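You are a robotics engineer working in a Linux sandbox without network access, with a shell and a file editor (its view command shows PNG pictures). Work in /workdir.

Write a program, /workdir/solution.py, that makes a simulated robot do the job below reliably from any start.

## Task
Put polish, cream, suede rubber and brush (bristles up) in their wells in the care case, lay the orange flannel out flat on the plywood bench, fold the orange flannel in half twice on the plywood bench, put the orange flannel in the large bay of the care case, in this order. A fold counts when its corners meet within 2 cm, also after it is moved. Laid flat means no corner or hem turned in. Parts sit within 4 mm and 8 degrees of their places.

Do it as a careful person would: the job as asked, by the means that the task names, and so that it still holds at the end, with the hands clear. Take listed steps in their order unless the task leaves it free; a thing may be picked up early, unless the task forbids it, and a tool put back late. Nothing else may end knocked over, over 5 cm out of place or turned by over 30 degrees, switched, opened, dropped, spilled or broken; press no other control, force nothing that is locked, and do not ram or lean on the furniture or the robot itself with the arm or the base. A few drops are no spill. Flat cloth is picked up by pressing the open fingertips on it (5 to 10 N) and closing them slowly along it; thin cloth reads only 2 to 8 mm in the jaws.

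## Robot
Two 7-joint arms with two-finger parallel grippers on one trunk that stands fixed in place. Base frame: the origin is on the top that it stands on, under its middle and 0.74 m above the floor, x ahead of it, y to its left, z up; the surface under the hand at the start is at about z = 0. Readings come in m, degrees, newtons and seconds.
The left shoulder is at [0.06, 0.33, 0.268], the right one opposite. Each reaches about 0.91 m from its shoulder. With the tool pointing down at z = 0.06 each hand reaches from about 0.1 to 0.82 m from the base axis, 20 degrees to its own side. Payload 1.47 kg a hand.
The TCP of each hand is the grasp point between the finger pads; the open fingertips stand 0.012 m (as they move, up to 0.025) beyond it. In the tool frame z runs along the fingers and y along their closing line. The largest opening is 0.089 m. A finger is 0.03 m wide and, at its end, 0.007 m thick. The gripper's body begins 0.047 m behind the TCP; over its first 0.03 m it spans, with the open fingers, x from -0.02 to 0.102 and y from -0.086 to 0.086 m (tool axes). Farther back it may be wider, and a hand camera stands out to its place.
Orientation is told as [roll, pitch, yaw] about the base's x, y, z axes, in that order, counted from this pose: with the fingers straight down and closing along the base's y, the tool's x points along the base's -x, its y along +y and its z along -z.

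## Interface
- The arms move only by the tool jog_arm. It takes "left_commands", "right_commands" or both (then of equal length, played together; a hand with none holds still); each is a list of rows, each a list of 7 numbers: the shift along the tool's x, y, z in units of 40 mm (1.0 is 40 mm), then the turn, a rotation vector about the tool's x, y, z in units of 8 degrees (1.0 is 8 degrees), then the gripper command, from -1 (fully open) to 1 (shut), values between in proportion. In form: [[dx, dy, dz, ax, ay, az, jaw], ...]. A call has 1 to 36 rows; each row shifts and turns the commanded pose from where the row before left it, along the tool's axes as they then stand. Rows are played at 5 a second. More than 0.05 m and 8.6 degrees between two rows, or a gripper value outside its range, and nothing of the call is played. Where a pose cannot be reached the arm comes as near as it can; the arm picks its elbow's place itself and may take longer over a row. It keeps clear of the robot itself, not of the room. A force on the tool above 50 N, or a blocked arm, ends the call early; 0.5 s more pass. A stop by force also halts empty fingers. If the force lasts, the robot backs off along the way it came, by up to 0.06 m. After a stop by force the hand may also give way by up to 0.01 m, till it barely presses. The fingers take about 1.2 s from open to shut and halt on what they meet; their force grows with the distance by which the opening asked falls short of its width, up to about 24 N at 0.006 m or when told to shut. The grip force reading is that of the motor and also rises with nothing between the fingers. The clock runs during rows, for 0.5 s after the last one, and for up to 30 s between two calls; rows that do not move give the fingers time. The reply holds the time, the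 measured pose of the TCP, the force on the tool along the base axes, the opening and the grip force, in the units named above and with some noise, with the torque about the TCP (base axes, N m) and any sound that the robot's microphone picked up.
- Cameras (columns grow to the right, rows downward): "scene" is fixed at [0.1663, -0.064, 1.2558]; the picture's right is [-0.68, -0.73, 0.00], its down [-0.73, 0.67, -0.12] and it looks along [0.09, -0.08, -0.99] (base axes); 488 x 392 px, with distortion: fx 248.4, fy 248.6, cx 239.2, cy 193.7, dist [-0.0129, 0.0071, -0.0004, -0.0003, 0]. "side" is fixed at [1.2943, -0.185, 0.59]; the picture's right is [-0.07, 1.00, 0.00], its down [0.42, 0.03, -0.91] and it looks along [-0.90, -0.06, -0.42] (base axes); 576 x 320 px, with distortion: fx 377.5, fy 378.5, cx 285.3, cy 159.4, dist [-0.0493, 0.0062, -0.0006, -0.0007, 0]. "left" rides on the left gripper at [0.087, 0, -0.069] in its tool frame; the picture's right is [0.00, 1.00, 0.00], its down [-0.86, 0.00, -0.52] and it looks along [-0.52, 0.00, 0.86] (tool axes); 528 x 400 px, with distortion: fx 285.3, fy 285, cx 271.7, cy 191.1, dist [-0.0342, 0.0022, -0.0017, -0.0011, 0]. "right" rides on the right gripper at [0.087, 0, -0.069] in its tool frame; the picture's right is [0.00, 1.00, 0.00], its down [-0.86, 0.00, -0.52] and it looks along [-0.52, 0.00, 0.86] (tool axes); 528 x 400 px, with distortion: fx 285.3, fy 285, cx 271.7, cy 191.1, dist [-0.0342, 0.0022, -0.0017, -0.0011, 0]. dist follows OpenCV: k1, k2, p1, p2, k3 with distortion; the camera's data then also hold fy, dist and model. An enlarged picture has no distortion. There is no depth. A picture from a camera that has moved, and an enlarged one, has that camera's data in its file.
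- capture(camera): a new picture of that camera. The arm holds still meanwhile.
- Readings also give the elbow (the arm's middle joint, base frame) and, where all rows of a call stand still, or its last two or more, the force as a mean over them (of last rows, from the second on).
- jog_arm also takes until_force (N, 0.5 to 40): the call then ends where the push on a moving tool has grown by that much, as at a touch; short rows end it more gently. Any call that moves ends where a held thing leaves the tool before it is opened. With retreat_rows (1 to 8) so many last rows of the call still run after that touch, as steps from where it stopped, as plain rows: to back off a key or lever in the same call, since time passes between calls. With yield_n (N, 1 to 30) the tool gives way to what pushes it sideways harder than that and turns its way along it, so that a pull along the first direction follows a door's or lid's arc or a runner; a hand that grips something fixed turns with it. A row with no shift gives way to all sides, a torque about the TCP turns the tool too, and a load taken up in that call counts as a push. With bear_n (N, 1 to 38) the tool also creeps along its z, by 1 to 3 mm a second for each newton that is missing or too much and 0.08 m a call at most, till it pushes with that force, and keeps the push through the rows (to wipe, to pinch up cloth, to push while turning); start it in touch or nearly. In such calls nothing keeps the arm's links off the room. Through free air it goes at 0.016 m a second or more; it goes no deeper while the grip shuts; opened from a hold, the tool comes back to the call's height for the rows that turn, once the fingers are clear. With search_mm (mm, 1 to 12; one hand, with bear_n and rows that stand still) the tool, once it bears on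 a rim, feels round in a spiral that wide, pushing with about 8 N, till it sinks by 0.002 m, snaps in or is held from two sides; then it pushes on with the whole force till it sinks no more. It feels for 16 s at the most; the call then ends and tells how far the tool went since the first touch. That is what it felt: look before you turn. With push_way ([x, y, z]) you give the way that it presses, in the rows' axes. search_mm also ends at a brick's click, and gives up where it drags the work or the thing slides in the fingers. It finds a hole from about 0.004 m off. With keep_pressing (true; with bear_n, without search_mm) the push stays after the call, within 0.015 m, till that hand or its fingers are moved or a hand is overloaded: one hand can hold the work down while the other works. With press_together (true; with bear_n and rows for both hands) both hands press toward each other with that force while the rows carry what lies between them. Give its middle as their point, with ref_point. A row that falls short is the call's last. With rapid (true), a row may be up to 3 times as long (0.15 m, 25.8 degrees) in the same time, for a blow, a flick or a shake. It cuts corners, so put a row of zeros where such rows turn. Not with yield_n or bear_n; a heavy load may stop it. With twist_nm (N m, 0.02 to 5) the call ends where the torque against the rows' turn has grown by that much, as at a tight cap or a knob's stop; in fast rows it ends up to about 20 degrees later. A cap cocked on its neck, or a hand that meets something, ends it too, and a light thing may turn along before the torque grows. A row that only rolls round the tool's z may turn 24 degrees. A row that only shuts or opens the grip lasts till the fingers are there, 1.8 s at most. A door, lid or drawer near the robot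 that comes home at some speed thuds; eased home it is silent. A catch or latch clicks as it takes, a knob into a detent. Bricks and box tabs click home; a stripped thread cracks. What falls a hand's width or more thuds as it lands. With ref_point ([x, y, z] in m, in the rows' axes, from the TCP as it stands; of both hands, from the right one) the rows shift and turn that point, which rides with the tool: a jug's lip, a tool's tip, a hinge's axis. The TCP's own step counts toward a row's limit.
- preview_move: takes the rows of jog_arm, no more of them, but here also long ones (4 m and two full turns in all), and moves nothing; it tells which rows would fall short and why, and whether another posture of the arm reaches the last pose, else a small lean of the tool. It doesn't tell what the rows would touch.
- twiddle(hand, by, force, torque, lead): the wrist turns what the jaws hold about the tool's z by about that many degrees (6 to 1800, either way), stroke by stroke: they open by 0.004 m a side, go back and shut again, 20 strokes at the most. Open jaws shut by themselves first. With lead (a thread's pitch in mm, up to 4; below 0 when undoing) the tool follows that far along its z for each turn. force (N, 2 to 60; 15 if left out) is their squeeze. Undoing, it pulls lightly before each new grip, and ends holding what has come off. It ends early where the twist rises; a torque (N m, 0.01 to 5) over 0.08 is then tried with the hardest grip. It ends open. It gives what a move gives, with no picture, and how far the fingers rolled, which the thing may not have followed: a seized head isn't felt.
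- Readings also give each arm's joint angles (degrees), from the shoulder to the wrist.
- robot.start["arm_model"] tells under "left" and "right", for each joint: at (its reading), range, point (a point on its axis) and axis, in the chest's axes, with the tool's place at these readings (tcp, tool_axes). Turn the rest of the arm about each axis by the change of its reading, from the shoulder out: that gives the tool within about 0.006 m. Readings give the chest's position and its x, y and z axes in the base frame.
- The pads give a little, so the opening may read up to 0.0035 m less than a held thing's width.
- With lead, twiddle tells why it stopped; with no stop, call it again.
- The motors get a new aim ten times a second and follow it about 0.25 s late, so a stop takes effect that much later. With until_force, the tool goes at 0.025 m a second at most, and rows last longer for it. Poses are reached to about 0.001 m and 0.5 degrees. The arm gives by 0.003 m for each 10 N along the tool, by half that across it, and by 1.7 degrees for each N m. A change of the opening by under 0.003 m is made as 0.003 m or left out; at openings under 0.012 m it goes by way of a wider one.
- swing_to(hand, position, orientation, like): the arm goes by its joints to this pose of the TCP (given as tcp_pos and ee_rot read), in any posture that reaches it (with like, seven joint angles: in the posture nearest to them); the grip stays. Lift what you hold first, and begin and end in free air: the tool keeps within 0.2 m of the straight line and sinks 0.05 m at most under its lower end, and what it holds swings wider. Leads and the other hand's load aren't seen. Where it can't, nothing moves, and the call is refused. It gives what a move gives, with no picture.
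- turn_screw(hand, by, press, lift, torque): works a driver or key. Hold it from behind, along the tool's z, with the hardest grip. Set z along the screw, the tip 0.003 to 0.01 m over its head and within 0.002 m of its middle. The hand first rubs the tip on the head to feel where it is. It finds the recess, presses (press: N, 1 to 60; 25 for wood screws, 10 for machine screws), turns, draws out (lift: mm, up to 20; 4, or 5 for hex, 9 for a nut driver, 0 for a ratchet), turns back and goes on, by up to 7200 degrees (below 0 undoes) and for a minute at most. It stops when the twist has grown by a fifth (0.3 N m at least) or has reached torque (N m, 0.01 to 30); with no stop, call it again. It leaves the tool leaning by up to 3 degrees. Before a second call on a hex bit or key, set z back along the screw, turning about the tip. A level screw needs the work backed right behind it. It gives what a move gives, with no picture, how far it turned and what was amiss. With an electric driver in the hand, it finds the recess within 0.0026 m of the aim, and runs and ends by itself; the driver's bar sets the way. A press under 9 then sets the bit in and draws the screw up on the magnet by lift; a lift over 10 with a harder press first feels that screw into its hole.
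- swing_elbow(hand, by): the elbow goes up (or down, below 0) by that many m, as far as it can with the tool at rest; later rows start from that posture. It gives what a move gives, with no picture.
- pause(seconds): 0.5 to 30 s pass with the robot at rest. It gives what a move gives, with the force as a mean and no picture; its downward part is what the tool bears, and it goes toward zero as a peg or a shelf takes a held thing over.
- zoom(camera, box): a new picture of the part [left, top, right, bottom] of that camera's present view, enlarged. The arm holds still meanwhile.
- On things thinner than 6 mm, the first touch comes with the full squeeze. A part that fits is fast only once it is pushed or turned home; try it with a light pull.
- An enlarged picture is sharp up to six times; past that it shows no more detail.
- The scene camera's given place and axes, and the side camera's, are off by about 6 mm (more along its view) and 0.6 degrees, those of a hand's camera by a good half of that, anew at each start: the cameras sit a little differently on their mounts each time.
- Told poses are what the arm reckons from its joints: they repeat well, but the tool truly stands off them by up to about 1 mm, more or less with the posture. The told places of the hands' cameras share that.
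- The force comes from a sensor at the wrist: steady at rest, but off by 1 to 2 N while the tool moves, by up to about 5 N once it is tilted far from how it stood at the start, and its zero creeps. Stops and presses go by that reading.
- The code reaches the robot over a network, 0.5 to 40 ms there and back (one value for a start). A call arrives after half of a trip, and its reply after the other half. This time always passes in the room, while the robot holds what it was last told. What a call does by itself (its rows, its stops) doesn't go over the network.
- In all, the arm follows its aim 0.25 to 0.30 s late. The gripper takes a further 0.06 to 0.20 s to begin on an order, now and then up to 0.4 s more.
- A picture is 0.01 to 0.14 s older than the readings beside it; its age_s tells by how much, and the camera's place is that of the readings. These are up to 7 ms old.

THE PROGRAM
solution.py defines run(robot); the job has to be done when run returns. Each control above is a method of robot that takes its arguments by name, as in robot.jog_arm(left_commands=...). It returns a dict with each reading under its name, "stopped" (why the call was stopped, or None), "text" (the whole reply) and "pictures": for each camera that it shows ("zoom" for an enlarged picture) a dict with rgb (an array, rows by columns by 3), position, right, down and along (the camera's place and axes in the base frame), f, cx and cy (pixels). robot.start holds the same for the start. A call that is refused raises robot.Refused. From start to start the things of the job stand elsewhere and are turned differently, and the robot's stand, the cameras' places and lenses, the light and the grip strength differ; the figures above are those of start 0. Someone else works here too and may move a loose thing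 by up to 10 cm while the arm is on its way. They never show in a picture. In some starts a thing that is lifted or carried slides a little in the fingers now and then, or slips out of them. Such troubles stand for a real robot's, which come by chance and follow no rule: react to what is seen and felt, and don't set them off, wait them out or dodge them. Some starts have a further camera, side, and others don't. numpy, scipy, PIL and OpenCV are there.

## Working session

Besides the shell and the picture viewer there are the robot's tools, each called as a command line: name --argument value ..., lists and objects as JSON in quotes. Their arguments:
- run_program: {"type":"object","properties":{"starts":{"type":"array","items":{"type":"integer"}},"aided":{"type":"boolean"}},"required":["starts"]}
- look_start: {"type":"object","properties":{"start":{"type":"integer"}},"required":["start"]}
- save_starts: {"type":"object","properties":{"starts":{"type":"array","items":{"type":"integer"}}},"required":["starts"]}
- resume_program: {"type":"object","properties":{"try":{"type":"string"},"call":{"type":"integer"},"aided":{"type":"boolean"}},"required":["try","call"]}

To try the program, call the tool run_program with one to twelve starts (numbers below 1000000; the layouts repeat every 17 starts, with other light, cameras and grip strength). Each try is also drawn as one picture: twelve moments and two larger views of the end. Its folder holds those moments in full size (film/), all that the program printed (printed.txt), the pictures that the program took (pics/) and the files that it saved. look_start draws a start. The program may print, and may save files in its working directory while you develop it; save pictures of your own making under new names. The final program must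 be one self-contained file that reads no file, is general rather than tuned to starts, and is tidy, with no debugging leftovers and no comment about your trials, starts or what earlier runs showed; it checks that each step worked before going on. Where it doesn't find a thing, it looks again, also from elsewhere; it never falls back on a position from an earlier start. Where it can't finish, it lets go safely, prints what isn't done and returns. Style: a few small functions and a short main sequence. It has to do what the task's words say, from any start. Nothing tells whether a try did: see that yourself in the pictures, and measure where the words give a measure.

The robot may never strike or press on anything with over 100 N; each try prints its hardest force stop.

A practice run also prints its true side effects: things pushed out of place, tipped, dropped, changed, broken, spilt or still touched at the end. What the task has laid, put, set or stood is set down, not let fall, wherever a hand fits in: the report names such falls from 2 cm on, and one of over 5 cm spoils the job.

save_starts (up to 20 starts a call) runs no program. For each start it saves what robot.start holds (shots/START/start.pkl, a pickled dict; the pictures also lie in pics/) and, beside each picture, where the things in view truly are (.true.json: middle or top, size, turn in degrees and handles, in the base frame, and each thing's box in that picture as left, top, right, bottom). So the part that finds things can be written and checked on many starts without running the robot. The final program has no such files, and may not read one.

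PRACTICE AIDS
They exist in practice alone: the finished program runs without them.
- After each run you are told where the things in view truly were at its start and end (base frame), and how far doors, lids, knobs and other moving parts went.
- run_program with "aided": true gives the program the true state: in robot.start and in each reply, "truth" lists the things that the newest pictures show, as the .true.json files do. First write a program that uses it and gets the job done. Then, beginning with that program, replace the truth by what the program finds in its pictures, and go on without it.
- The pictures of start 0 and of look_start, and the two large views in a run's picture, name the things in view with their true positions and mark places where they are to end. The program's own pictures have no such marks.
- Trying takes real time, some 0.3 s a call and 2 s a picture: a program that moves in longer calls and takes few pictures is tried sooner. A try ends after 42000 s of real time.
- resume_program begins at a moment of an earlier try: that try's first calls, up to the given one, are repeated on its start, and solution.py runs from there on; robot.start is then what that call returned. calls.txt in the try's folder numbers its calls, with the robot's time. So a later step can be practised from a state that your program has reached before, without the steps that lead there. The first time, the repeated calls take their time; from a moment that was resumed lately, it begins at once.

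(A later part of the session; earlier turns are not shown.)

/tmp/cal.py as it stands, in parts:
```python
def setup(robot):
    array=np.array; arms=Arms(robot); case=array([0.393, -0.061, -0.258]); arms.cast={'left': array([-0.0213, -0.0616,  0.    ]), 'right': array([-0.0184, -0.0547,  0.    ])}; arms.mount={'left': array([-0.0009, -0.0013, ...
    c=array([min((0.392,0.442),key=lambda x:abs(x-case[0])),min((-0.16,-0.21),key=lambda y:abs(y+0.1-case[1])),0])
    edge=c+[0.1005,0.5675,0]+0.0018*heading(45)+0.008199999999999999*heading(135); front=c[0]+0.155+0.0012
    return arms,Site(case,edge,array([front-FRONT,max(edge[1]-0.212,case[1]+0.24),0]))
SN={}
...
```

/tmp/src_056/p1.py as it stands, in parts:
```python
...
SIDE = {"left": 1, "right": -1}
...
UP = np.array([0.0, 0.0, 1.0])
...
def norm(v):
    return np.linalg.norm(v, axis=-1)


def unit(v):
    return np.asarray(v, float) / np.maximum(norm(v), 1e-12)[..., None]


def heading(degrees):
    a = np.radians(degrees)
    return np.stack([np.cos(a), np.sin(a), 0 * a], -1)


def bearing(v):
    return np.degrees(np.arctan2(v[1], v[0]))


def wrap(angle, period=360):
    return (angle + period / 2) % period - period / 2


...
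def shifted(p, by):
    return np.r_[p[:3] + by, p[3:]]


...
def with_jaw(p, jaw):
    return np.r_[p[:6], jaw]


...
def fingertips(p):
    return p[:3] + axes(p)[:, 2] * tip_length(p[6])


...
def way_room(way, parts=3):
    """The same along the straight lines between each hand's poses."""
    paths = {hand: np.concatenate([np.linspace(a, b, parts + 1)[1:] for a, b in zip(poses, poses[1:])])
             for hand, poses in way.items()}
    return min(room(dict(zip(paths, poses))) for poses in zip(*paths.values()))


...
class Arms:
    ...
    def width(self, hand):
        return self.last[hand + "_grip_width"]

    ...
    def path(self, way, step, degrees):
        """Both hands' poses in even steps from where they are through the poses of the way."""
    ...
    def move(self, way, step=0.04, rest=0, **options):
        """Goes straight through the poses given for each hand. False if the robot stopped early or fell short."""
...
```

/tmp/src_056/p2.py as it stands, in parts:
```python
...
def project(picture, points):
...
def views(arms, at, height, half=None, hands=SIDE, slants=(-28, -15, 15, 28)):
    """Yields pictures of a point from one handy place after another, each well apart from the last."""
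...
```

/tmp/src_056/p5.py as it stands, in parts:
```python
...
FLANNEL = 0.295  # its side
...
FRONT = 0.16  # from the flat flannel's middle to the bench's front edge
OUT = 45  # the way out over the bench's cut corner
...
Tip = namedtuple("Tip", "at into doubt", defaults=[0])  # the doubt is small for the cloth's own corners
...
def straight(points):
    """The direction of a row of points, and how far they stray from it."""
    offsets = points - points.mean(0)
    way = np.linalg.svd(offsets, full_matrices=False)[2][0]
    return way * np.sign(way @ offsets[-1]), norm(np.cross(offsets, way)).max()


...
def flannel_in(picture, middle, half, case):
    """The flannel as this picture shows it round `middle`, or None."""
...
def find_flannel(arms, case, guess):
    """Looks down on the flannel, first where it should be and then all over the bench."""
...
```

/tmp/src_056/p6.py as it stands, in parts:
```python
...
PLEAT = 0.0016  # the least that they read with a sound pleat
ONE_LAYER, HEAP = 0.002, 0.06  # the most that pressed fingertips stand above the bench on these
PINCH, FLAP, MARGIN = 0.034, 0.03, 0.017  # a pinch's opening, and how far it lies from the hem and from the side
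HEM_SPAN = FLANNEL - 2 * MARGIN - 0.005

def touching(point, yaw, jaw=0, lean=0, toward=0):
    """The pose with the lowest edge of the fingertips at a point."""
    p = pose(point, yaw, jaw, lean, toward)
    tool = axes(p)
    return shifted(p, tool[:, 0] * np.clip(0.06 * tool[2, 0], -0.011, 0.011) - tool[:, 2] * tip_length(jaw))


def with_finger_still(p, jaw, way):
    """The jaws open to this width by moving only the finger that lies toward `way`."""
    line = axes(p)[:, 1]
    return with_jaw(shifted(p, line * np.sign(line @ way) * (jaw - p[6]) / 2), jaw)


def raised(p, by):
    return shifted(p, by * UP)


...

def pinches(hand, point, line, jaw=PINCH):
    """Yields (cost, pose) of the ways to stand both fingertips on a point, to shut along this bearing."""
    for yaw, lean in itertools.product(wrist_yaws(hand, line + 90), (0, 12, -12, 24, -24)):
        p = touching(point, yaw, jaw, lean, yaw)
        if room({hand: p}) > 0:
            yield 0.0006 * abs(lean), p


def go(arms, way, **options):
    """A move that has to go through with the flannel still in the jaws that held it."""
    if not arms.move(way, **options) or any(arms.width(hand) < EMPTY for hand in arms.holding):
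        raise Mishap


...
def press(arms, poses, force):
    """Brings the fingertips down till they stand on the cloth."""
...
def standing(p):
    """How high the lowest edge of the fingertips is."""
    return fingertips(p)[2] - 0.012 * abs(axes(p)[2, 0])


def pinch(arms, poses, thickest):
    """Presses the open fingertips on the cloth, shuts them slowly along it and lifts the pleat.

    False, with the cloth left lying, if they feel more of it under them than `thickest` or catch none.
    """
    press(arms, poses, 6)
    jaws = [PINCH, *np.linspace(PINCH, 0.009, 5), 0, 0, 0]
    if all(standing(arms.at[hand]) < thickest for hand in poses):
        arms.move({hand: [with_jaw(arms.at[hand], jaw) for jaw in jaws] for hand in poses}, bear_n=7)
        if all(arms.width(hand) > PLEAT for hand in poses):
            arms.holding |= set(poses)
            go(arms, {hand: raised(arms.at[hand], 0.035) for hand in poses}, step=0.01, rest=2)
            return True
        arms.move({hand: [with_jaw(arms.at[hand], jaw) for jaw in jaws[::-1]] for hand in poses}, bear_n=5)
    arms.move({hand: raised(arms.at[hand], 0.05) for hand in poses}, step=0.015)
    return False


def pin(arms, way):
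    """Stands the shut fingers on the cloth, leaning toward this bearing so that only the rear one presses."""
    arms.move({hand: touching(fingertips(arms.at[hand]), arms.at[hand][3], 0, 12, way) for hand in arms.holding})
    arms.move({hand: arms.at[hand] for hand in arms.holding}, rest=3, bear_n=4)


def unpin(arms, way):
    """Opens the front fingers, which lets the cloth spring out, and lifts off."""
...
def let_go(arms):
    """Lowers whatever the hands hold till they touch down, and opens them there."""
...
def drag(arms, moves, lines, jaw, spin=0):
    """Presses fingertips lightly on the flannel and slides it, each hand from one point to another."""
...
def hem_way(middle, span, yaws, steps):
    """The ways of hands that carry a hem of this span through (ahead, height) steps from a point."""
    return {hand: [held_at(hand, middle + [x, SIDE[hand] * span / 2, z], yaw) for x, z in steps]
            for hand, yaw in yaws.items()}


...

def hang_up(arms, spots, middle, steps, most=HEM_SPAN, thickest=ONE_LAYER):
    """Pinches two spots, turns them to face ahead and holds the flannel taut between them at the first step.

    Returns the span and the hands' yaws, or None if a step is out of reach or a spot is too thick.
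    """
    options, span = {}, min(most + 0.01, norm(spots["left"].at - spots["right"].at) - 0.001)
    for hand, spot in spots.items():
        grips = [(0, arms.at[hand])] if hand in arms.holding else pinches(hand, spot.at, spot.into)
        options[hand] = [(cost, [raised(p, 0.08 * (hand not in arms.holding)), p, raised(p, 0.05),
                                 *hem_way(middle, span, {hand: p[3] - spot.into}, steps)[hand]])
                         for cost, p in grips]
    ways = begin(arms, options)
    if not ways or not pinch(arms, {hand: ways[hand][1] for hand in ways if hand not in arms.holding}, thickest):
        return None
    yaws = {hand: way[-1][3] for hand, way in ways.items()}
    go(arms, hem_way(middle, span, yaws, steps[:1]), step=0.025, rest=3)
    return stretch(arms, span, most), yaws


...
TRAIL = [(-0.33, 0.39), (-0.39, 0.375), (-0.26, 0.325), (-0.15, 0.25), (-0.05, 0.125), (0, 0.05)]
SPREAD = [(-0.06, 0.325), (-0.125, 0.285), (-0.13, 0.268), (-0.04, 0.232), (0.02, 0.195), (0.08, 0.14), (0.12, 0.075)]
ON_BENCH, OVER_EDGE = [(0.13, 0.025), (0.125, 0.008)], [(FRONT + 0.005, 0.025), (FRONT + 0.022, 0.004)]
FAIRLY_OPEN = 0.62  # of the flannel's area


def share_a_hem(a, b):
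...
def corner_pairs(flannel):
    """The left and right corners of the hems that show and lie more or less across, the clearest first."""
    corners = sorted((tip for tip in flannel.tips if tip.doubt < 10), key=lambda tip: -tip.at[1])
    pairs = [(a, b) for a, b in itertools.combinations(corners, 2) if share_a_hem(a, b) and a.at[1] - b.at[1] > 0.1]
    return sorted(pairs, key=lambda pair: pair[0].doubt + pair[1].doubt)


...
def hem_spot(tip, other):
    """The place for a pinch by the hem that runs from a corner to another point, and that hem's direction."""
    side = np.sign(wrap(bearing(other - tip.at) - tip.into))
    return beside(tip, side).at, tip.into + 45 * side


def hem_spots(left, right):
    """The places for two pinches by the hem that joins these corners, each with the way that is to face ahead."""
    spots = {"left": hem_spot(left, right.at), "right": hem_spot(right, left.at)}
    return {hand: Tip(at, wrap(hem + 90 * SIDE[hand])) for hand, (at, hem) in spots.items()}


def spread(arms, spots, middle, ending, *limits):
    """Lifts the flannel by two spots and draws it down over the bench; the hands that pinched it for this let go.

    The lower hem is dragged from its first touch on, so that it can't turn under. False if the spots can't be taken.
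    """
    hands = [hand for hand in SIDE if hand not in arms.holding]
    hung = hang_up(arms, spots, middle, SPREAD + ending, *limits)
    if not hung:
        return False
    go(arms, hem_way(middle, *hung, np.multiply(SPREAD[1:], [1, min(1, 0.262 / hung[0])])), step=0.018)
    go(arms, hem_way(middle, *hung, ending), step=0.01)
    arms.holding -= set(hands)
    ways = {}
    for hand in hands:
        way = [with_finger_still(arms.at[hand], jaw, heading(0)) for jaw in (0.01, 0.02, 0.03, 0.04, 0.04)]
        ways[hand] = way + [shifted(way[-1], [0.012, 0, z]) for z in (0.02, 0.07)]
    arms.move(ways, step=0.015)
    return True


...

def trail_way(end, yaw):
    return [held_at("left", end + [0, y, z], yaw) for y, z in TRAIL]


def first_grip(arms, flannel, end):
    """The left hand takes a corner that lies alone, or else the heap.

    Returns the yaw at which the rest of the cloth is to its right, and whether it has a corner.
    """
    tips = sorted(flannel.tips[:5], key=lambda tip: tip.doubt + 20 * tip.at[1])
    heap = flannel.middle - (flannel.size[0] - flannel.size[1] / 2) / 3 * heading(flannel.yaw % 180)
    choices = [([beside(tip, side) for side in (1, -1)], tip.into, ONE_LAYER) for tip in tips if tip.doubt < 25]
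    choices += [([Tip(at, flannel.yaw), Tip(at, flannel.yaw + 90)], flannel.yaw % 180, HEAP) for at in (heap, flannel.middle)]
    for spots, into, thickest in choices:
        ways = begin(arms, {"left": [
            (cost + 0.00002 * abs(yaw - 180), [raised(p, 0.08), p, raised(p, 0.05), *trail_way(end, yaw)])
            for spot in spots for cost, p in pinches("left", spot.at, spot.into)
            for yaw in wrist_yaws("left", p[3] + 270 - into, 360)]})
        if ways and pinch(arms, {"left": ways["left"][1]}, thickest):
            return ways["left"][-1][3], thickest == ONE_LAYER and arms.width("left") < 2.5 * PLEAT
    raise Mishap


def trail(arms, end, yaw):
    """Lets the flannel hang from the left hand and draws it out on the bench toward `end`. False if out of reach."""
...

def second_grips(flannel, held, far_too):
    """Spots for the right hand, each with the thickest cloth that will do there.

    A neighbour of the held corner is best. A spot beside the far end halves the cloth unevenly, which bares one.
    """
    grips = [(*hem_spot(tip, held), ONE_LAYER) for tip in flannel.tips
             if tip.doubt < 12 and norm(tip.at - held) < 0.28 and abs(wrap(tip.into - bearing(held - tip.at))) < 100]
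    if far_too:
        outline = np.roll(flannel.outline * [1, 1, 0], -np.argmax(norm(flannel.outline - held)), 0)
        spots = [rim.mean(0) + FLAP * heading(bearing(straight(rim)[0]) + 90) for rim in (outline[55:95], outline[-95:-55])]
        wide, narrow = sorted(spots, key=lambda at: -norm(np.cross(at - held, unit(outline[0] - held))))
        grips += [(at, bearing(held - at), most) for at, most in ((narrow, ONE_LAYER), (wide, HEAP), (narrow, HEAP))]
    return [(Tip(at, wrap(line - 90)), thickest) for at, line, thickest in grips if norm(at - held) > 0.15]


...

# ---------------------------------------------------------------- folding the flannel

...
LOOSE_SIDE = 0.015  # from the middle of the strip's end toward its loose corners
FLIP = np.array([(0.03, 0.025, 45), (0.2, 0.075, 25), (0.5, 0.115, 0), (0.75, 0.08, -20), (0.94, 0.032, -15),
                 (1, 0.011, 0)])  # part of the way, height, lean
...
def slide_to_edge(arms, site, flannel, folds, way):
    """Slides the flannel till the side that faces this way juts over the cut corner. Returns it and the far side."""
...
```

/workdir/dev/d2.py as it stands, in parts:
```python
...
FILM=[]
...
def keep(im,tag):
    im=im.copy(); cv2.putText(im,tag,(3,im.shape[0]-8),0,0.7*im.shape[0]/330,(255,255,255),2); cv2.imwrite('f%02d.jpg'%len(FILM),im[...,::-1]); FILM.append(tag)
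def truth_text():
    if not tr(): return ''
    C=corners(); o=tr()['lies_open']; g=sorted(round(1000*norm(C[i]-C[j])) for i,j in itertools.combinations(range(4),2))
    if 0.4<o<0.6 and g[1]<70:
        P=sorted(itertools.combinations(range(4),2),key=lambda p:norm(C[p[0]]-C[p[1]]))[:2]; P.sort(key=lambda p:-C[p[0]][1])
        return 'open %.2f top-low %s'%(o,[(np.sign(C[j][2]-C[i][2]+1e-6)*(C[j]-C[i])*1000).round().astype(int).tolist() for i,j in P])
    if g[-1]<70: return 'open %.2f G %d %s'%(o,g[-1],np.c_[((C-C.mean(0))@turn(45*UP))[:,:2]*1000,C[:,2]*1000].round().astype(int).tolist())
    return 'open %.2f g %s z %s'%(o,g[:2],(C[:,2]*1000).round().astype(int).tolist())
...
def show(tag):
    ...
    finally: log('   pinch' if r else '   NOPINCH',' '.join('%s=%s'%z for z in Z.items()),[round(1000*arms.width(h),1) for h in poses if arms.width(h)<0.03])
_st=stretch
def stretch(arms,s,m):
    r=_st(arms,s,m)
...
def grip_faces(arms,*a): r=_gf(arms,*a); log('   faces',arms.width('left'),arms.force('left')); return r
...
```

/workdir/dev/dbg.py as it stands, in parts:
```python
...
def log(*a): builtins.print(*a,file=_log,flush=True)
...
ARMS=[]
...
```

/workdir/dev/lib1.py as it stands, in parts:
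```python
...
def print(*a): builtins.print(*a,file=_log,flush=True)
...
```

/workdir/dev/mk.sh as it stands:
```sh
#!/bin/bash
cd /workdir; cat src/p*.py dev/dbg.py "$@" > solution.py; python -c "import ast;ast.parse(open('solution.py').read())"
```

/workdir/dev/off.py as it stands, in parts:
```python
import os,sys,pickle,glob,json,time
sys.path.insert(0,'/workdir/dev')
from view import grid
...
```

```bash
cd /workdir; grep -h "^TP" runs/057_start*/log.txt | sort -k2,3 -k5,5n | awk '{k=$2" "$3; $1=$2=$3=""; if(k!=p) printf "\n%s: ",k; p=k; printf "%s |",$0}' | sed 's/  */ /g; s/\.0\([],]\)/\1/g; s/ z / /g; s/ e / /g; s/ w /→/g'
```

```text
base 0: 0.6 [-1]→2.1 | 1.0 [-27]→1.3 | 1.0 [-6]→2.0 | 1.1 [-16]→0.0 | 1.2 [-28]→0.0 | 1.2 [25]→2.0 | 1.2 [7]→2.0 | 1.4 [-22]→8.5 | 1.5 [4]→1.9 | 1.7 [2]→2.7 | 1.8 [0]→2.6 | 1.8 [12]→2.0 | 1.9 [31]→2.6 | 2.1 [-14]→8.8 | 2.1 [13]→7.3 | 2.4 [-9]→3.6 | 2.4 [3]→2.7 | 2.7 [1]→2.0 | 2.9 [-15]→2.9 | 3.0 [-6]→6.7 | 76.3 [-1]→0.0 |
base 1: 1.0 [5]→2.7 | 1.1 [-0]→0.0 | 1.1 [-0]→6.7 | 1.1 [4]→1.2 | 1.1 [6]→1.7 | 1.2 [-22]→2.8 | 1.2 [16]→2.0 | 1.2 [4]→7.5 | 1.3 [-4]→0.0 | 1.3 [-6]→2.4 | 1.6 [-28]→7.9 | 1.6 [17]→2.9 | 1.7 [22]→3.3 | 1.7 [7]→1.9 | 1.9 [22]→1.7 | 2.2 [-7]→2.0 | 2.2 [27]→7.3 | 2.3 [-1]→2.0 | 3.2 [-3]→2.9 | 3.6 [-27]→3.5 | 3.6 [14]→2.5 |
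f10 0: 0.6 [-15]→2.4 | 0.8 [12]→2.0 | 1.1 [-14]→6.7 | 1.1 [8]→1.1 | 1.2 [-1]→2.0 | 1.2 [-5]→2.0 | 1.3 [7]→1.7 | 1.3 [7]→7.2 | 1.8 [20]→2.9 | 1.9 [-34]→0.0 | 2.1 [-9]→0.0 | 2.2 [16]→2.4 | 2.5 [-1]→2.5 | 2.6 [-30]→7.9 | 2.8 [-6]→3.2 | 3.8 [13]→2.4 | 4.2 [10]→8.0 |
f10 1: 0.8 [-12]→2.4 | 0.9 [15]→2.4 | 1.0 [4]→2.1 | 1.1 [-17]→0.0 | 1.2 [2]→0.0 | 1.7 [-8]→9.1 | 1.8 [-14]→2.9 | 1.9 [-35]→0.0 | 1.9 [-7]→0.0 | 1.9 [-7]→6.4 | 2.5 [15]→8.4 | 2.6 [-19]→2.6 | 2.8 [-16]→3.1 | 2.9 [21]→2.7 | 3.3 [35]→8.3 | 3.8 [19]→2.4 | 4.1 [26]→7.2 |
level 0: 0.8 [7]→0.0 | 0.9 [-4]→2.1 | 1.0 [16, 27, 24, 22]→0.0 | 1.1 [-15, -21, -23, -22]→0.0 | 1.2 [-15, -24, -20, -20]→7.9 | 1.2 [1]→2.4 | 1.3 [-16, -25, -18, -24]→0.0 | 1.7 [19, 22, 26, 26]→6.0 | 1.8 [-21, -22, -22, -22]→0.0 | 1.9 [3]→7.7 | 2.1 [-10, -26, -40, -35]→2.3 | 2.3 [-1]→7.7 | 2.7 [-25, -16, -25, -17]→1.9 | 2.8 [-9, -17, -13, -18]→2.5 | 2.9 [-24, -22, -25, -26]→0.0 | 2.9 [27, 28, 30, 25]→2.5 | 3.9 [21, 24, 27, 29]→2.4 | 4.1 [-19, -21, -20, -21]→9.0 | 4.1 [19, 19, 16, 22]→8.3 |
level 1: 0.8 [1]→2.0 | 0.8 [20, 23, 19, 26]→2.0 | 1.0 [-25, -26, -25, -12]→3.2 | 1.1 [-19, -34, -17, -34]→0.0 | 1.1 [-4]→2.4 | 1.1 [1]→2.3 | 1.2 [-4]→0.0 | 1.2 [15, 17, 23, 23]→3.3 | 1.3 [-29, -22, -29, -29]→2.9 | 1.3 [11, 17, 23, 26]→1.9 | 1.5 [13, 23, 25, 20]→3.3 | 1.7 [1]→2.9 | 1.8 [4]→10.2 | 1.9 [19, 16, 22, 18]→2.4 | 2.3 [-10, -21, -29, -30]→2.5 | 2.5 [-3]→2.0 | 2.5 [-8]→3.5 | 3.8 [14, 24, 28, 26]→2.4 | 4.6 [-22, -24, -26, -25]→2.6 |
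wide 0: 0.8 [-12]→3.2 | 1.1 [-18]→3.1 | 1.3 [-11]→3.9 | 1.3 [9]→2.9 | 1.4 [4]→3.6 | 1.5 [-7]→2.9 | 1.7 [1]→3.8 | 1.8 [-0]→6.8 | 1.9 [-35]→4.0 | 1.9 [29]→3.9 | 2.1 [-8]→2.3 | 2.4 [14]→7.2 | 2.9 [8]→3.5 | 3.0 [24]→6.1 | 3.7 [27]→3.2 |
wide 1: 0.4 [32]→4.1 | 0.8 [7]→9.5 | 1.1 [-2]→2.7 | 1.1 [-9]→10.4 | 1.1 [24]→3.6 | 1.2 [-28]→2.4 | 1.3 [-20]→2.4 | 2.0 [-25]→8.5 | 2.3 [-21]→3.8 | 2.3 [-23]→5.3 | 2.4 [22]→3.6 | 2.6 [25]→8.4 | 2.6 [28]→10.9 | 2.7 [110]→3.3 | 3.6 [-18]→4.5 |
```

```bash
cd /workdir && for s in 055_start6 055_start10 055_start12 055_start15 052_start0 052_start1 052_start13 052_start14 052_start4 052_start7; do echo == $s; grep -E "^#.*(top-low| G )" runs/$s/log.txt | sed 's/ f t[0-9]*//; s/ s[0-9]* / /' | cut -c1-170; done
```

```text
== 055_start6
#11 [298, 151] dent 10 r6 [1] open 0.50 top-low [[2, 0, 3], [-2, 6, 2]]
#12 [298, 152] dent 11 r10 [1] open 0.50 top-low [[4, 1, 9], [3, 6, 2]]
#13 [152, 151] dent 7 r10 [2] open 0.27 G 11 [[6, 2, 2], [1, 1, 1], [-3, -1, 6], [-4, -2, 1]]
#14 [153, 151] dent 7 r9 [2] open 0.27 G 12 [[-7, -2, 2], [0, -1, 1], [2, 1, 5], [5, 2, 1]]
#15 [151, 151] dent 7 r9 [2] open 0.27 G 12 [[-7, -2, 1], [-2, -1, -2], [3, 1, 4], [5, 2, -2]]
#16 [148, 145] dent 5 r4 [2] open 0.26 G 11 [[-1, -2, 19], [0, 2, 18], [0, -2, 28], [1, 2, 21]]
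== 055_start10
#6 [302, 150] dent 6 r5 [1] open 0.50 top-low [[-2, 5, 1], [-6, 9, 5]]
#7 [297, 150] dent 8 r18 [1] open 0.51 top-low [[2, 5, 0], [2, 10, 5]]
#8 [155, 151] dent 8 r10 [2] open 0.26 G 19 [[2, 0, 1], [-2, -2, 10], [-8, -2, 1], [9, 5, 4]]
#9 [153, 152] dent 6 r8 [2] open 0.27 G 18 [[-2, -1, 1], [2, 2, 10], [9, 2, 1], [-9, -3, 3]]
#10 [153, 151] dent 7 r9 [2] open 0.27 G 18 [[-2, -1, 1], [2, 3, 10], [8, 2, -1], [-9, -4, 3]]
#11 [152, 146] dent 7 r3 [2] open 0.26 G 14 [[-1, 2, 18], [-2, -1, 28], [5, 6, 20], [-1, -6, 21]]
== 055_start12
#6 [299, 152] dent 7 r4 [1] open 0.52 top-low [[-1, -1, 3], [-4, 2, 2]]
#7 [295, 151] dent 9 r13 [1] open 0.51 top-low [[3, 5, 12], [-1, 4, 2]]
#8 [152, 152] dent 5 r11 [2] open 0.26 G 7 [[4, 1, 3], [1, -2, 1], [-1, -1, 8], [-3, 1, 3]]
#9 [152, 152] dent 5 r10 [2] open 0.27 G 8 [[-3, -1, 3], [0, 2, 1], [1, 1, 9], [3, -1, 4]]
#10 [151, 150] dent 5 r10 [2] open 0.26 G 14 [[-3, -1, 1], [-2, 2, -7], [2, 0, 6], [3, -1, 1]]
#11 [149, 146] dent 4 r3 [2] open 0.27 G 11 [[-1, 0, 19], [-1, 3, 18], [-1, -2, 28], [3, 0, 20]]
== 055_start15
#7 [300, 151] dent 10 r6 [1] open 0.52 top-low [[-1, 4, 2], [-7, 9, 3]]
#8 [296, 151] dent 11 r14 [1] open 0.51 top-low [[4, 5, 4], [2, 11, 3]]
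#9 [153, 151] dent 9 r14 [2] open 0.27 G 26 [[-8, -2, 1], [5, 6, 3], [-2, 0, 1], [6, -4, 23]]
#10 [153, 153] dent 8 r13 [2] open 0.27 G 24 [[8, 2, 2], [-5, -5, 3], [3, -1, 1], [-5, 4, 22]]
#11 [151, 151] dent 8 r13 [2] open 0.27 G 24 [[7, 1, 1], [-5, -6, 3], [2, -1, 1], [-5, 5, 21]]
#12 [149, 148] dent 8 r3 [2] open 0.27 G 29 [[3, 4, 20], [1, -7, 20], [6, 8, 18], [-10, -6, 38]]
== 052_start0
#6 [297, 152] dent 8 r4 [1] open 0.50 top-low [[-3, -5, 1], [3, -3, 0]]
#7 [297, 151] dent 10 r5 [1] open 0.51 top-low [[-5, -1, 5], [0, -3, 0]]
#8 [152, 152] dent 6 r7 [2] open 0.27 G 7 [[4, 1, 3], [1, 0, 2], [-2, -2, 7], [-3, 1, 6]]
#9 [152, 151] dent 7 r8 [2] open 0.27 G 6 [[-3, -1, 2], [0, 1, 0], [1, 1, 5], [2, -1, 3]]
#10 [148, 145] dent 4 r3 [2] open 0.26 G 7 [[0, -1, 19], [-1, 3, 19], [-1, -2, 25], [2, 0, 23]]
== 052_start1
#5 [302, 152] dent 8 r3 [1] open 0.52 top-low [[-1, 3, 1], [-4, 4, 0]]
#6 [298, 151] dent 9 r11 [1] open 0.51 top-low [[1, 3, 0], [0, 6, 0]]
#7 [154, 149] dent 6 r10 [2] open 0.26 G 7 [[0, -2, 7], [-1, -1, 1], [3, 1, 2], [-3, 1, 6]]
#8 [152, 150] dent 5 r8 [2] open 0.27 G 7 [[0, 2, 7], [0, 0, 1], [-3, -1, 2], [3, -1, 6]]
#9 [149, 145] dent 7 r2 [2] open 0.27 G 12 [[-3, -4, 25], [1, 4, 18], [2, 1, 19], [1, 0, 24]]
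== 052_start13
#5 [300, 150] dent 4 r4 [1] open 0.53 top-low [[-2, -3, 1], [-5, -4, 2]]
#6 [295, 150] dent 6 r10 [1] open 0.51 top-low [[-3, -1, 2], [-6, 1, 2]]
== 052_start14
#16 [304, 150] dent 14 r7 [1] open 0.52 top-low [[17, -9, 8], [-6, 11, 4]]
#17 [300, 152] dent 15 r14 [] open 0.51 top-low [[7, -14, 12], [4, 12, 4]]
#18 [157, 154] dent 13 r11 [2] open 0.27 G 23 [[-4, 3, 1], [4, 10, 2], [-4, 0, 16], [4, -13, 6]]
#19 [157, 151] dent 41 r21 [] open 0.25 G 69 [[-18, 15, -63], [8, 6, -55], [18, 6, -43], [-7, -27, -9]]
#20 [157, 151] dent 39 r22 [] open 0.25 G 69 [[-18, 15, -63], [8, 6, -55], [18, 6, -43], [-7, -27, -9]]
== 052_start4
#8 [302, 153] dent 8 r14 [1] open 0.52 top-low [[8, -11, 19], [-3, -2, 1]]
#9 [299, 152] dent 12 r16 [1] open 0.50 top-low [[0, -11, 26], [-4, 1, 1]]
#10 [154, 153] dent 8 r8 [2] open 0.26 G 22 [[2, 6, 3], [3, 4, 1], [-2, 1, 21], [-2, -11, 2]]
#11 [154, 152] dent 9 r8 [2] open 0.27 G 16 [[-2, -5, 1], [-3, -2, -1], [2, -1, 14], [3, 8, 1]]
#12 [153, 152] dent 9 r8 [2] open 0.27 G 17 [[-2, -5, 0], [-4, -2, -1], [2, -1, 14], [4, 8, 0]]
#13 [149, 149] dent 6 r2 [2] open 0.27 G 17 [[1, -1, 20], [-1, 0, 18], [1, -3, 34], [-1, 4, 20]]
== 052_start7
#7 [304, 152] dent 8 r4 [1] open 0.52 top-low [[1, 4, 6], [-3, 9, 6]]
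#8 [302, 151] dent 8 r6 [1] open 0.51 top-low [[4, 3, 6], [3, 9, 6]]
#9 [155, 152] dent 7 r10 [2] open 0.27 G 15 [[1, -2, 1], [-3, 1, 8], [-6, 1, 1], [8, 0, 4]]
#10 [153, 151] dent 7 r8 [2] open 0.27 G 15 [[-1, 2, 1], [3, -1, 8], [6, -2, 0], [-8, 1, 3]]
#11 [153, 146] dent 9 r4 [2] open 0.26 G 16 [[-2, 6, 18], [2, -2, 23], [7, 3, 18], [-7, -6, 19]]
```

```bash
cd /workdir && cat dev/ed.py && cat > /tmp/e.py <<'EOF'
import sys; sys.path.insert(0,'/workdir/dev')
s=open('/workdir/src/p6.py').read()
def sub(a,b):
    global s
    assert s.count(a)==1,(s.count(a),a); s=s.replace(a,b)
def between(a,b,new):
    global s
    i=s.index(a); j=s.index(b,i); s=s[:i]+new+s[j:]
between('ONE_LAYER, HEAP =','HEM_SPAN =','''ONE_LAYER = 0.002  # the most that pressed fingertips stand above the bench on it
PINCH, GATHER = 0.034, 0.056  # the openings for a neat pleat in one layer, and for cloth of any thickness
FLAP, MARGIN = 0.03, 0.017  # how far a pinch lies from the hem and from the side
''')
sub('def pinches(hand, point, line, jaw=PINCH):','def pinches(hand, point, line, jaw):')
between('def pinch(arms','def pin(arms','''def pinch(arms, poses):
    """Presses the open fingertips on the cloth, shuts them slowly along it and lifts the pleat.

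    False, with the cloth left lying, if a neat pinch feels more than one layer or if they catch none.
    """
    press(arms, poses, 6)
    opening = max(p[6] for p in poses.values())
    suitable = opening > PINCH or all(standing(arms.at[hand]) < ONE_LAYER for hand in poses)
    for wider in (0.01, 0) * suitable:
        jaws = [*np.arange(opening, 0.006, -0.006), 0, 0, 0]
        arms.move({hand: [with_jaw(arms.at[hand], jaw) for jaw in [opening, *jaws]] for hand in poses}, bear_n=8)
        if all(arms.width(hand) > PLEAT for hand in poses):
            arms.holding |= set(poses)
            go(arms, {hand: raised(arms.at[hand], 0.035) for hand in poses}, step=0.01, rest=2)
            return True
        opening += wider
        arms.move({hand: [with_jaw(arms.at[hand], jaw) for jaw in np.linspace(0, opening, 7)] for hand in poses},
                  rest=2, bear_n=5)
    arms.move({hand: raised(arms.at[hand], 0.05) for hand in poses}, step=0.015)
    return False


''')
sub('most=HEM_SPAN, thickest=ONE_LAYER):','most=HEM_SPAN, jaw=PINCH):')
sub('pinches(hand, spot.at, spot.into)\n        options','pinches(hand, spot.at, spot.into, jaw)\n        options')
sub('if hand not in arms.holding}, thickest):','if hand not in arms.holding}):')
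sub("or None if a step is out of reach or a spot is too thick.","or None if a step is out of reach or a pinch fails.")
between('SPREAD = [','FAIRLY_OPEN =','''SPREAD = [(-0.06, 0.325), (-0.125, 0.285), (-0.13, 0.268), (-0.04, 0.232), (0.02, 0.195), (0.08, 0.14), (0.12, 0.075)]
OVER_EDGE = SPREAD + [(FRONT + 0.005, 0.025), (FRONT + 0.022, 0.004)]
INWARD = [(-x - 0.01, z) for x, z in SPREAD + [(0.13, 0.025), (0.125, 0.008)]]
WHOLE_HEM = 0.28  # the least distance of two corners that have a straight hem between them
''')
between('def spread(arms','def trail_way','''def spread(arms, spots, middle, steps, jaw=PINCH):
    """Lifts the flannel by two spots and draws it down over the bench; the hands that pinched it for this let go.

    The lower hem is dragged from its first touch on, so that it can't turn under. False if the spots can't be taken.
    """
    hands = [hand for hand in SIDE if hand not in arms.holding]
    hung = hang_up(arms, spots, middle, steps, HEM_SPAN if steps is OVER_EDGE else 0.33, jaw)
    if not hung:
        return False
    go(arms, hem_way(middle, *hung, np.multiply(steps[1:-2], [1, min(1, 0.262 / hung[0])])), step=0.018)
    go(arms, hem_way(middle, *hung, steps[-2:]), step=0.01)
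    arms.holding -= set(hands)
    onward, ways = unit([steps[-1][0], 0, 0]), {}
    for hand in hands:
        way = [with_finger_still(arms.at[hand], jaw, onward) for jaw in (0.01, 0.02, 0.03, 0.04, 0.04)]
        ways[hand] = way + [shifted(way[-1], 0.012 * onward + z * UP) for z in (0.02, 0.07)]
    arms.move(ways, step=0.015)
    return True


def spread_by_corners(arms, site, flannel):
    """Spreads the flannel by two corners of one hem, if such show.

    If it lay fairly open, that hem is let go just beyond the bench's edge, so that the pleats drop out of it,
    and the flannel is then slid back on to the bench.
    """
    for left, right in corner_pairs(flannel):
        final = flannel.share > FAIRLY_OPEN and norm(left.at - right.at) > WHOLE_HEM
        if spread(arms, hem_spots(left, right), site.place, OVER_EDGE if final else INWARD):
            if final:
                flannel = find_flannel(arms, site.case, site.place + [0.05, 0, 0])
                hem = [np.percentile(flannel.outline[:, 0], 8), flannel.middle[1], 0]
                ends = np.array([hem, site.place - [FLANNEL / 2, 0, 0]])
                drag(arms, {hand: ends + [0.085, 0.095 * side, 0] for hand, side in SIDE.items()}, [0, 90], 0.01)
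            return True
    return False


''')
sub('tip.into, ONE_LAYER) for tip in tips','tip.into, PINCH) for tip in tips')
sub('flannel.yaw % 180, HEAP) for at','flannel.yaw % 180, GATHER) for at')
sub('for spots, into, thickest in choices:','for spots, into, jaw in choices:')
sub('pinches("left", spot.at, spot.into)\n','pinches("left", spot.at, spot.into, jaw)\n')
sub('{"left": ways["left"][1]}, thickest):','{"left": ways["left"][1]}):')
sub('thickest == ONE_LAYER and arms','jaw == PINCH and arms')
between('def second_grips','# ---------------------------------------------------------------- folding','''def second_grips(flannel, held):
    """Spots for the right hand, each with the opening of its jaws.

    A neighbour of the held corner is best. A spot beside the far end halves the cloth unevenly, which bares one.
    """
    grips = [(*hem_spot(tip, held), PINCH) for tip in flannel.tips
             if tip.doubt < 10 and norm(tip.at - held) < 0.28 and abs(wrap(tip.into - bearing(held - tip.at))) < 100]
    outline = np.roll(flannel.outline * [1, 1, 0], -np.argmax(norm(flannel.outline - held)), 0)
    spots = [rim.mean(0) + FLAP * heading(bearing(straight(rim)[0]) + 90) for rim in (outline[55:95], outline[-95:-55])]
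    spots.sort(key=lambda at: -norm(np.cross(at - held, unit(outline[0] - held))))
    spots.append(outline[0] + FLAP * unit(flannel.middle - outline[0]))
    grips += [(at, bearing(held - at), GATHER) for at in spots]
    return [(Tip(at, wrap(line - 90)), jaw) for at, line, jaw in grips if norm(at - held) > 0.135]


def open_out(arms, site, yaw, rounds):
    """The left hand keeps its hold and the right takes one spot after another, till the flannel lies open."""
    spot, middle = site.place + [-0.01, 0.05, 0.002], site.place + [0, 0.02, 0]
    for spreads in range(rounds):
        picture = next(views(arms, spot, 0.4, 0.23, slants=(0, -15, 15, -28, 28)), None)
        flannel = picture and flannel_in(picture, spot, 0.25, site.case)
        if not flannel or flannel.share > FAIRLY_OPEN:
            return
        if spreads and any(norm(left.at - right.at) > WHOLE_HEM for left, right in corner_pairs(flannel)):
            return
        held = Tip(fingertips(arms.at["left"]), arms.at["left"][3] - yaw)
        if not any(spread(arms, {"left": held, "right": grip}, middle, INWARD, jaw)
                   for grip, jaw in second_grips(flannel, held.at)):
            return


def flatten(arms, site, flannel):
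    """One try at laying the flannel flat: by two corners in view, or by one and what then shows of another."""
    if not spread_by_corners(arms, site, flannel):
        end = np.array([0.37, site.place[1] + 0.235, 0])
        yaw, by_corner = first_grip(arms, flannel, end)
        if trail(arms, end, yaw):
            open_out(arms, site, yaw, 3 if by_corner else 2)
        let_go(arms)


''')
open('/workdir/src/p6.py','w').write(s)
EOF
python /tmp/e.py && cat dev/off.py && cat > /tmp/t.py <<'EOF'
import glob
exec(''.join(open(f).read() for f in sorted(glob.glob('/workdir/src/p*.py'))))
for cx,cy in ((0.392,-0.16),(0.442,-0.21),(0.392,-0.21),(0.442,-0.16)):
  place=np.array([cx+0.155-FRONT,max(cy+0.5675-0.212,cy+0.1+0.24),0])
  for name,steps,mid in (('in',INWARD,place+[0,0.02,0]),('edge',OVER_EDGE,place)):
    for span in (0.16,0.26,0.33):
      r={}
      for yl in (0,90,180,270,360):
        r[yl]=' '.join('%3d'%(1000*way_room(hem_way(mid,span,{'left':yl,'right':-yr},steps),3)) for yr in (0,90,180,270,360))
      if cx==0.392 and cy==-0.16 or span==0.26: print(cx,cy,name,span,' | '.join(r.values()))
EOF
python /tmp/t.py
```

```text
def sub(f,a,b):
    f='/workdir/'+f; s=open(f).read(); assert s.count(a)==1,(f,a,s.count(a)); open(f,'w').write(s.replace(a,b))
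def between(f,a,b,new):
    f='/workdir/'+f; s=open(f).read(); i=s.index(a); j=s.index(b,i+1) if b else len(s); open(f,'w').write(s[:i]+new+s[j:])
import os,sys,pickle,glob,json,time
sys.path.insert(0,'/workdir/dev')
from view import grid
for _f in sorted(glob.glob('/workdir/src/p*.py')): exec(open(_f).read())
np.set_printoptions(precision=3, suppress=True, linewidth=200)
def loadpic(f):
    j=json.load(open(f[:-4]+'.json')); p={k:(np.array(v) if isinstance(v,list) else v) for k,v in j.items()}; p['rgb']=cv2.imread(f)[...,::-1].copy(); p['cast']=np.zeros(3); return p
0.392 -0.16 in 0.16 -15 -17 -15 -15 -160 | -11 -16 -11  -9 -160 |   1 -17   1   1 -160 |   5 -12   5   5 -160 | -45 -45 -45 -45 -160
0.392 -0.16 in 0.26 -33 -33 -33 -33 -155 |   5   5   5   5 -155 |   1   1   1   1 -155 |   5   5   5   5 -155 | -20 -20 -20 -20 -155
0.392 -0.16 in 0.33 -55 -55 -55 -55 -151 |   5   5   5   5 -151 |   2   2   2   2 -151 |   5   5   5   5 -151 | -11 -11 -11 -11 -151
0.392 -0.16 edge 0.16 -11 -12 -11 -11 -156 |  -9 -27  -9 -13 -156 |  14 -12  14  23 -156 |  33 -16  33  23 -156 | -55 -55 -55 -55 -156
0.392 -0.16 edge 0.26 -22 -22 -22 -22 -151 |  33  30  33  28 -151 |  31  31  31  28 -151 |  33  33  33  28 -151 | -26 -26 -26 -26 -151
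0.392 -0.16 edge 0.33 -42 -42 -42 -42 -146 |  33  33  33  33 -146 |  31  31  31  31 -146 |  33  33  33  33 -146 | -17 -17 -17 -17 -146
0.442 -0.21 in 0.26 -16 -16 -16 -16 -138 |   7   7   7   7 -138 |   6   6   6   6 -138 |   7   7   7   7 -138 | -40 -40 -40 -40 -138
0.442 -0.21 edge 0.26 -12 -12 -12 -12 -132 |  36  29  36  36 -132 |  33  33  33  33 -132 |  36  36  36  36 -132 | -49 -49 -49 -49 -132
0.392 -0.21 in 0.26 -15 -15 -15 -15 -149 |   5   5   5   5 -149 |   1   1   1   1 -149 |   5   5   5   5 -149 | -45 -45 -45 -45 -149
0.392 -0.21 edge 0.26 -11 -11 -11 -11 -144 |  33  29  33  33 -144 |  31  31  31  31 -144 |  33  33  33  33 -144 | -55 -55 -55 -55 -144
0.442 -0.16 in 0.26 -31 -31 -31 -31 -144 |   6   6   6   6 -144 |   6   6   6   6 -144 |   6   6   6   6 -144 | -20 -20 -20 -20 -144
0.442 -0.16 edge 0.26 -23 -23 -23 -23 -140 |  37  32  37  37 -140 |  33  33  33  33 -140 |  37  37  37  37 -140 | -26 -26 -26 -26 -140
```

```bash
cd /workdir && cat > /tmp/e.py <<'EOF'
import sys; sys.path.insert(0,'/workdir/dev')
from ed import *
between('src/p6.py','    suitable = opening','    arms.move({hand: raised(arms.at[hand], 0.05) for hand in poses}, step=0.015)\n    return False','''    if opening > PINCH or all(standing(arms.at[hand]) < ONE_LAYER for hand in poses):
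        for start in (opening, opening + 0.01):
            squeeze(arms, poses, [start, *np.arange(start, 0.006, -0.006), 0, 0, 0], 8)
            if all(arms.width(hand) > PLEAT for hand in poses):
                arms.holding |= set(poses)
                go(arms, {hand: raised(arms.at[hand], 0.035) for hand in poses}, step=0.01, rest=2)
                return True
            squeeze(arms, poses, np.linspace(0, opening + 0.01, 8), 5)
''')
sub('src/p6.py','def pinch(arms','''def squeeze(arms, hands, jaws, force):
    """Takes the jaws through these openings while the fingertips bear on the cloth."""
    arms.move({hand: [with_jaw(arms.at[hand], jaw) for jaw in jaws] for hand in hands}, bear_n=force)


def pinch(arms''')
sub('dev/d2.py','_st=stretch\n','''_sq=squeeze
def squeeze(arms,hands,jaws,force):
    _sq(arms,hands,jaws,force)
    if force==8 and min(arms.width(h) for h in hands)<=PLEAT: log('   empty%d'%(jaws[0]*1000),[round(1000*arms.width(h),1) for h in hands])
_st=stretch
''')
EOF
python /tmp/e.py; python dev/rs.py 055_start15 8; cat dev/t4.py; python dev/g.py 5 360 055_start15:7,8,9,10,12
```

```text
[('264', '460.1')]
def run(robot):
    arms,site=setup(robot)
    f=find_flannel(arms,site.case,site.place)
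    corners_=sorted((tip for tip in f.tips if tip.doubt<10),key=lambda tip:-tip.at[1])
    pairs=[(a,b) for a,b in itertools.combinations(corners_,2) if share_a_hem(a,b) and a.at[1]-b.at[1]>0.1]
    pair=max(pairs,key=lambda p:p[0].at[0]+p[1].at[0])
    hung=hang_up(arms,hem_spots(*pair),site.place,SPREAD+OVER_EDGE)
    at=site.place+[-0.05,0.15,0.04]
    for name,step,way in (('taut',0.018,[(-0.125,0.265),(-0.05,0.235),(0.01,0.2),(0.07,0.15),(0.13,0.08)]),
                     ('fast',0.045,[(-0.125,0.275),(-0.05,0.235),(0.01,0.2),(0.07,0.15),(0.13,0.08)]),
                     ('base',0.018,[(-0.115,0.265),(-0.115,0.25),(-0.06,0.215),(0.01,0.16),(0.09,0.075)])):
        go(arms,hem_way(site.place,*hung,[(-0.06,0.3),way[0]]),step=0.018,rest=8); snap(arms,name+' hung',at,0.12)
        if name!='fast':
            go(arms,hem_way(site.place,*hung,way[1:2]),step=step); snap(arms,name+' 1',at,0.12)
            go(arms,hem_way(site.place,*hung,way[2:3]),step=step); snap(arms,name+' 2',at,0.12)
            go(arms,hem_way(site.place,*hung,way[3:]),step=step); snap(arms,name+' 3',at,0.12)
        else:
            go(arms,hem_way(site.place,*hung,way[1:]),step=step); snap(arms,name+' 3',at,0.12)
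        go(arms,hem_way(site.place,*hung,[(0.0,0.22)]),step=0.025)
```

View /tmp/m.png

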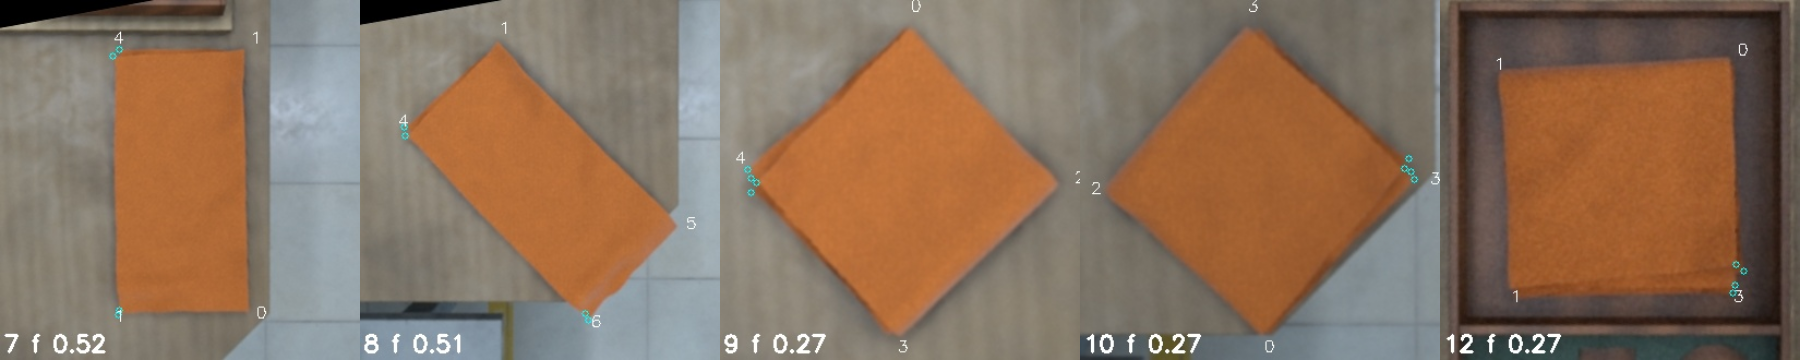

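```bash
cd /workdir && ls runs/055_start15/pics | head -5; cat > dev/y2.py <<'EOF'
def state(arms,tag,at):
    cam='side' if 'side' in ARMS[0].robot.start['pictures'] or HAS_SIDE else 'scene'
    whole=arms.robot.capture(camera=cam)['pictures'][cam] if cam not in SN else SN[cam]; SN[cam]=whole
    c=project(whole,np.array(at,float)); r=whole['f']*0.11/((np.array(at)-whole['position'])@whole['along']); H,W=whole['rgb'].shape[:2]
    box=[int(max(0,c[0]-r)),int(max(0,c[1]-r)),int(min(W,c[0]+r)),int(min(H,c[1]+r))]
    keep(arms.robot.zoom(camera=cam,box=box)['pictures']['zoom']['rgb'],'%d %s'%(len(FILM),tag)); log('  snap',len(FILM)-1,tag,truth_text())
HAS_SIDE=SIDECAM
def pat(arms,at,yaw,force,rest):
    p=touching(at,yaw,0)
    arms.move({'left':raised(p,0.04)},step=0.02); arms.move({'left':raised(p,0.006)},step=0.006,until_force=4)
    arms.move({'left':arms.at['left']},rest=rest,bear_n=force); arms.move({'left':raised(arms.at['left'],0.04)},step=0.015)
def run(robot):
    arms,site=setup(robot)
    f=find_flannel(arms,site.case,site.edge-0.12*heading(OUT))
    hem, far = slide_to_edge(arms, site, f, 1, OUT + wrap(f.yaw - OUT, 180))
    corner=far.at+0.074*heading(far.into-90)
    hem, far = (side._replace(at=side.at + LOOSE_SIDE * heading(side.into + way)) for side, way in ((hem, 90), (far, -90)))
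    state(arms,'before',hem.at)
    depth = grip_faces(arms, site, hem, 0.0019); state(arms,'gripped',hem.at)
    start, end = (side.at - depth * heading(side.into) for side in (hem, far))
    facing = [hem.into + part * wrap(far.into + 180 - hem.into) for part in FLIP[:, 0]]
    way=[touching(start + part * (end - start) + z * UP, way + 90, 0, lean, way + 180) for (part, z, lean), way in zip(FLIP, facing)]
    at=far.at+[0.03,0.03,0.02]
    go(arms, {"left": way[:4]}, step=0.012, rest=2); state(arms,'mid',at)
    go(arms, {"left": way[4:]}, step=0.012, rest=2); state(arms,'down',at)
    pin(arms, far.into); state(arms,'pinned',at)
    unpin(arms, far.into); state(arms,'free',at)
    robot.pause(seconds=10); state(arms,'10s',at)
    yaw=arms.at['left'][3]; inward=heading(far.into+180); side=heading(far.into+90)
    a=touching(corner+0.045*inward+0.02*side,yaw,0); b=touching(corner+0.01*inward+0.02*side,yaw,0)
    arms.move({'left':[raised(a,0.05),raised(a,0.009),raised(b,0.008)]},step=0.008); arms.move({'left':arms.at['left']},rest=15,bear_n=8); state(arms,'pressed',at)
    arms.move({'left':raised(arms.at['left'],0.05)},step=0.015); state(arms,'stroked',at)
    pat(arms,corner+0.025*inward+0.02*side,yaw,9,25); state(arms,'pat25',at)
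    pat(arms,corner+0.04*inward+0.02*side,yaw,9,25); state(arms,'pat40',at)
    find_flannel(arms,site.case,at*[1,1,0])
EOF
if ls runs/055_start15/pics | grep -q side; then echo SIDECAM=True >> /tmp/cal.py; else echo SIDECAM=False >> /tmp/cal.py; fi; tail -1 /tmp/cal.py; dev/mk.sh dev/d2.py /tmp/cal.py dev/y2.py
```

```text
000_left.json
000_left.png
000_right.json
000_right.png
000_scene.json
SIDECAM=True
```

resume_program --try "055_start15" --call 264 --aided true

```text
start 15: the program crashed; ended at 464 s after 5 calls; force stops 0; side effects: none; picture: runs/058_start15/film.png
truly, at the start (base frame, m): red polish tin middle [0.222, -0.315, 0.025], turned 90.0 degrees; blue cream jar middle [0.176, 0.072, 0.021], turned 153.0 degrees; shoe brush middle [0.222, -0.195, 0.028], turned 90.0 degrees; grey suede rubber middle [0.158, -0.056, 0.021], turned -136.0 degrees; orange flannel middle [0.287, 0.219, 0.02], its own corners [[0.368, 0.234, 0.005], [0.283, 0.296, 0.002], [0.268, 0.214, 0.044], [0.347, 0.147, 0.004]], 22% lying open; plywood bench top [0.152, -0.21, 0.0], turned 90.0 degrees; large bay of the care case top [0.392, -0.232, 0.017], turned 90.0 degrees; wooden care case middle [0.392, -0.16, 0.027], turned 90.0 degrees; care kit board middle [0.337, -0.16, 0.006], turned 90.0 degrees
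truly, at the end (base frame, m): red polish tin middle [0.222, -0.315, 0.025], turned 90.0 degrees; blue cream jar middle [0.176, 0.072, 0.021], turned 153.0 degrees; shoe brush middle [0.222, -0.195, 0.028], turned 90.0 degrees; grey suede rubber middle [0.158, -0.056, 0.021], turned -136.0 degrees; orange flannel middle [0.428, 0.389, 0.014], its own corners [[0.343, 0.381, 0.03], [0.331, 0.494, 0.001], [0.358, 0.403, 0.001], [0.489, 0.321, 0.026]], 28% lying open; plywood bench top [0.152, -0.21, 0.0], turned 90.0 degrees; large bay of the care case top [0.392, -0.232, 0.017], turned 90.0 degrees; near heel margin middle [0.166, 0.673, 0.186], turned to 77.1 degrees (shut 0.0, open 80.0); near waist margin middle [0.17, 0.726, 0.186], turned to 75.9 degrees (shut 0.0, open 80.0)
truly, parts that move: far heel margin turns from 0 (shut) to 80 (open) degrees: 74.5 at the start, 74.5 to 74.5 on the way, 74.5 at the end; near heel margin turns from 0 (shut) to 80 (open) degrees: 77.1 at the start, 77.1 to 77.1 on the way, 77.1 at the end; near waist margin turns from 0 (shut) to 80 (open) degrees: 75.9 at the start, 75.9 to 75.9 on the way, 75.9 at the end
Traceback (most recent call last):
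  File "solution.py", line 1705, in run
    hem, far = slide_to_edge(arms, site, f, 1, OUT + wrap(f.yaw - OUT, 180))
               ~~~~~~~~~~~~~^^^^^^^^^^^^^^^^^^^^^^^^^^^^^^^^^^^^^^^^^^^^^^^^
  File "solution.py", line 1422, in slide_to_edge
    raise Mishap
<run_path>.Mishap
```

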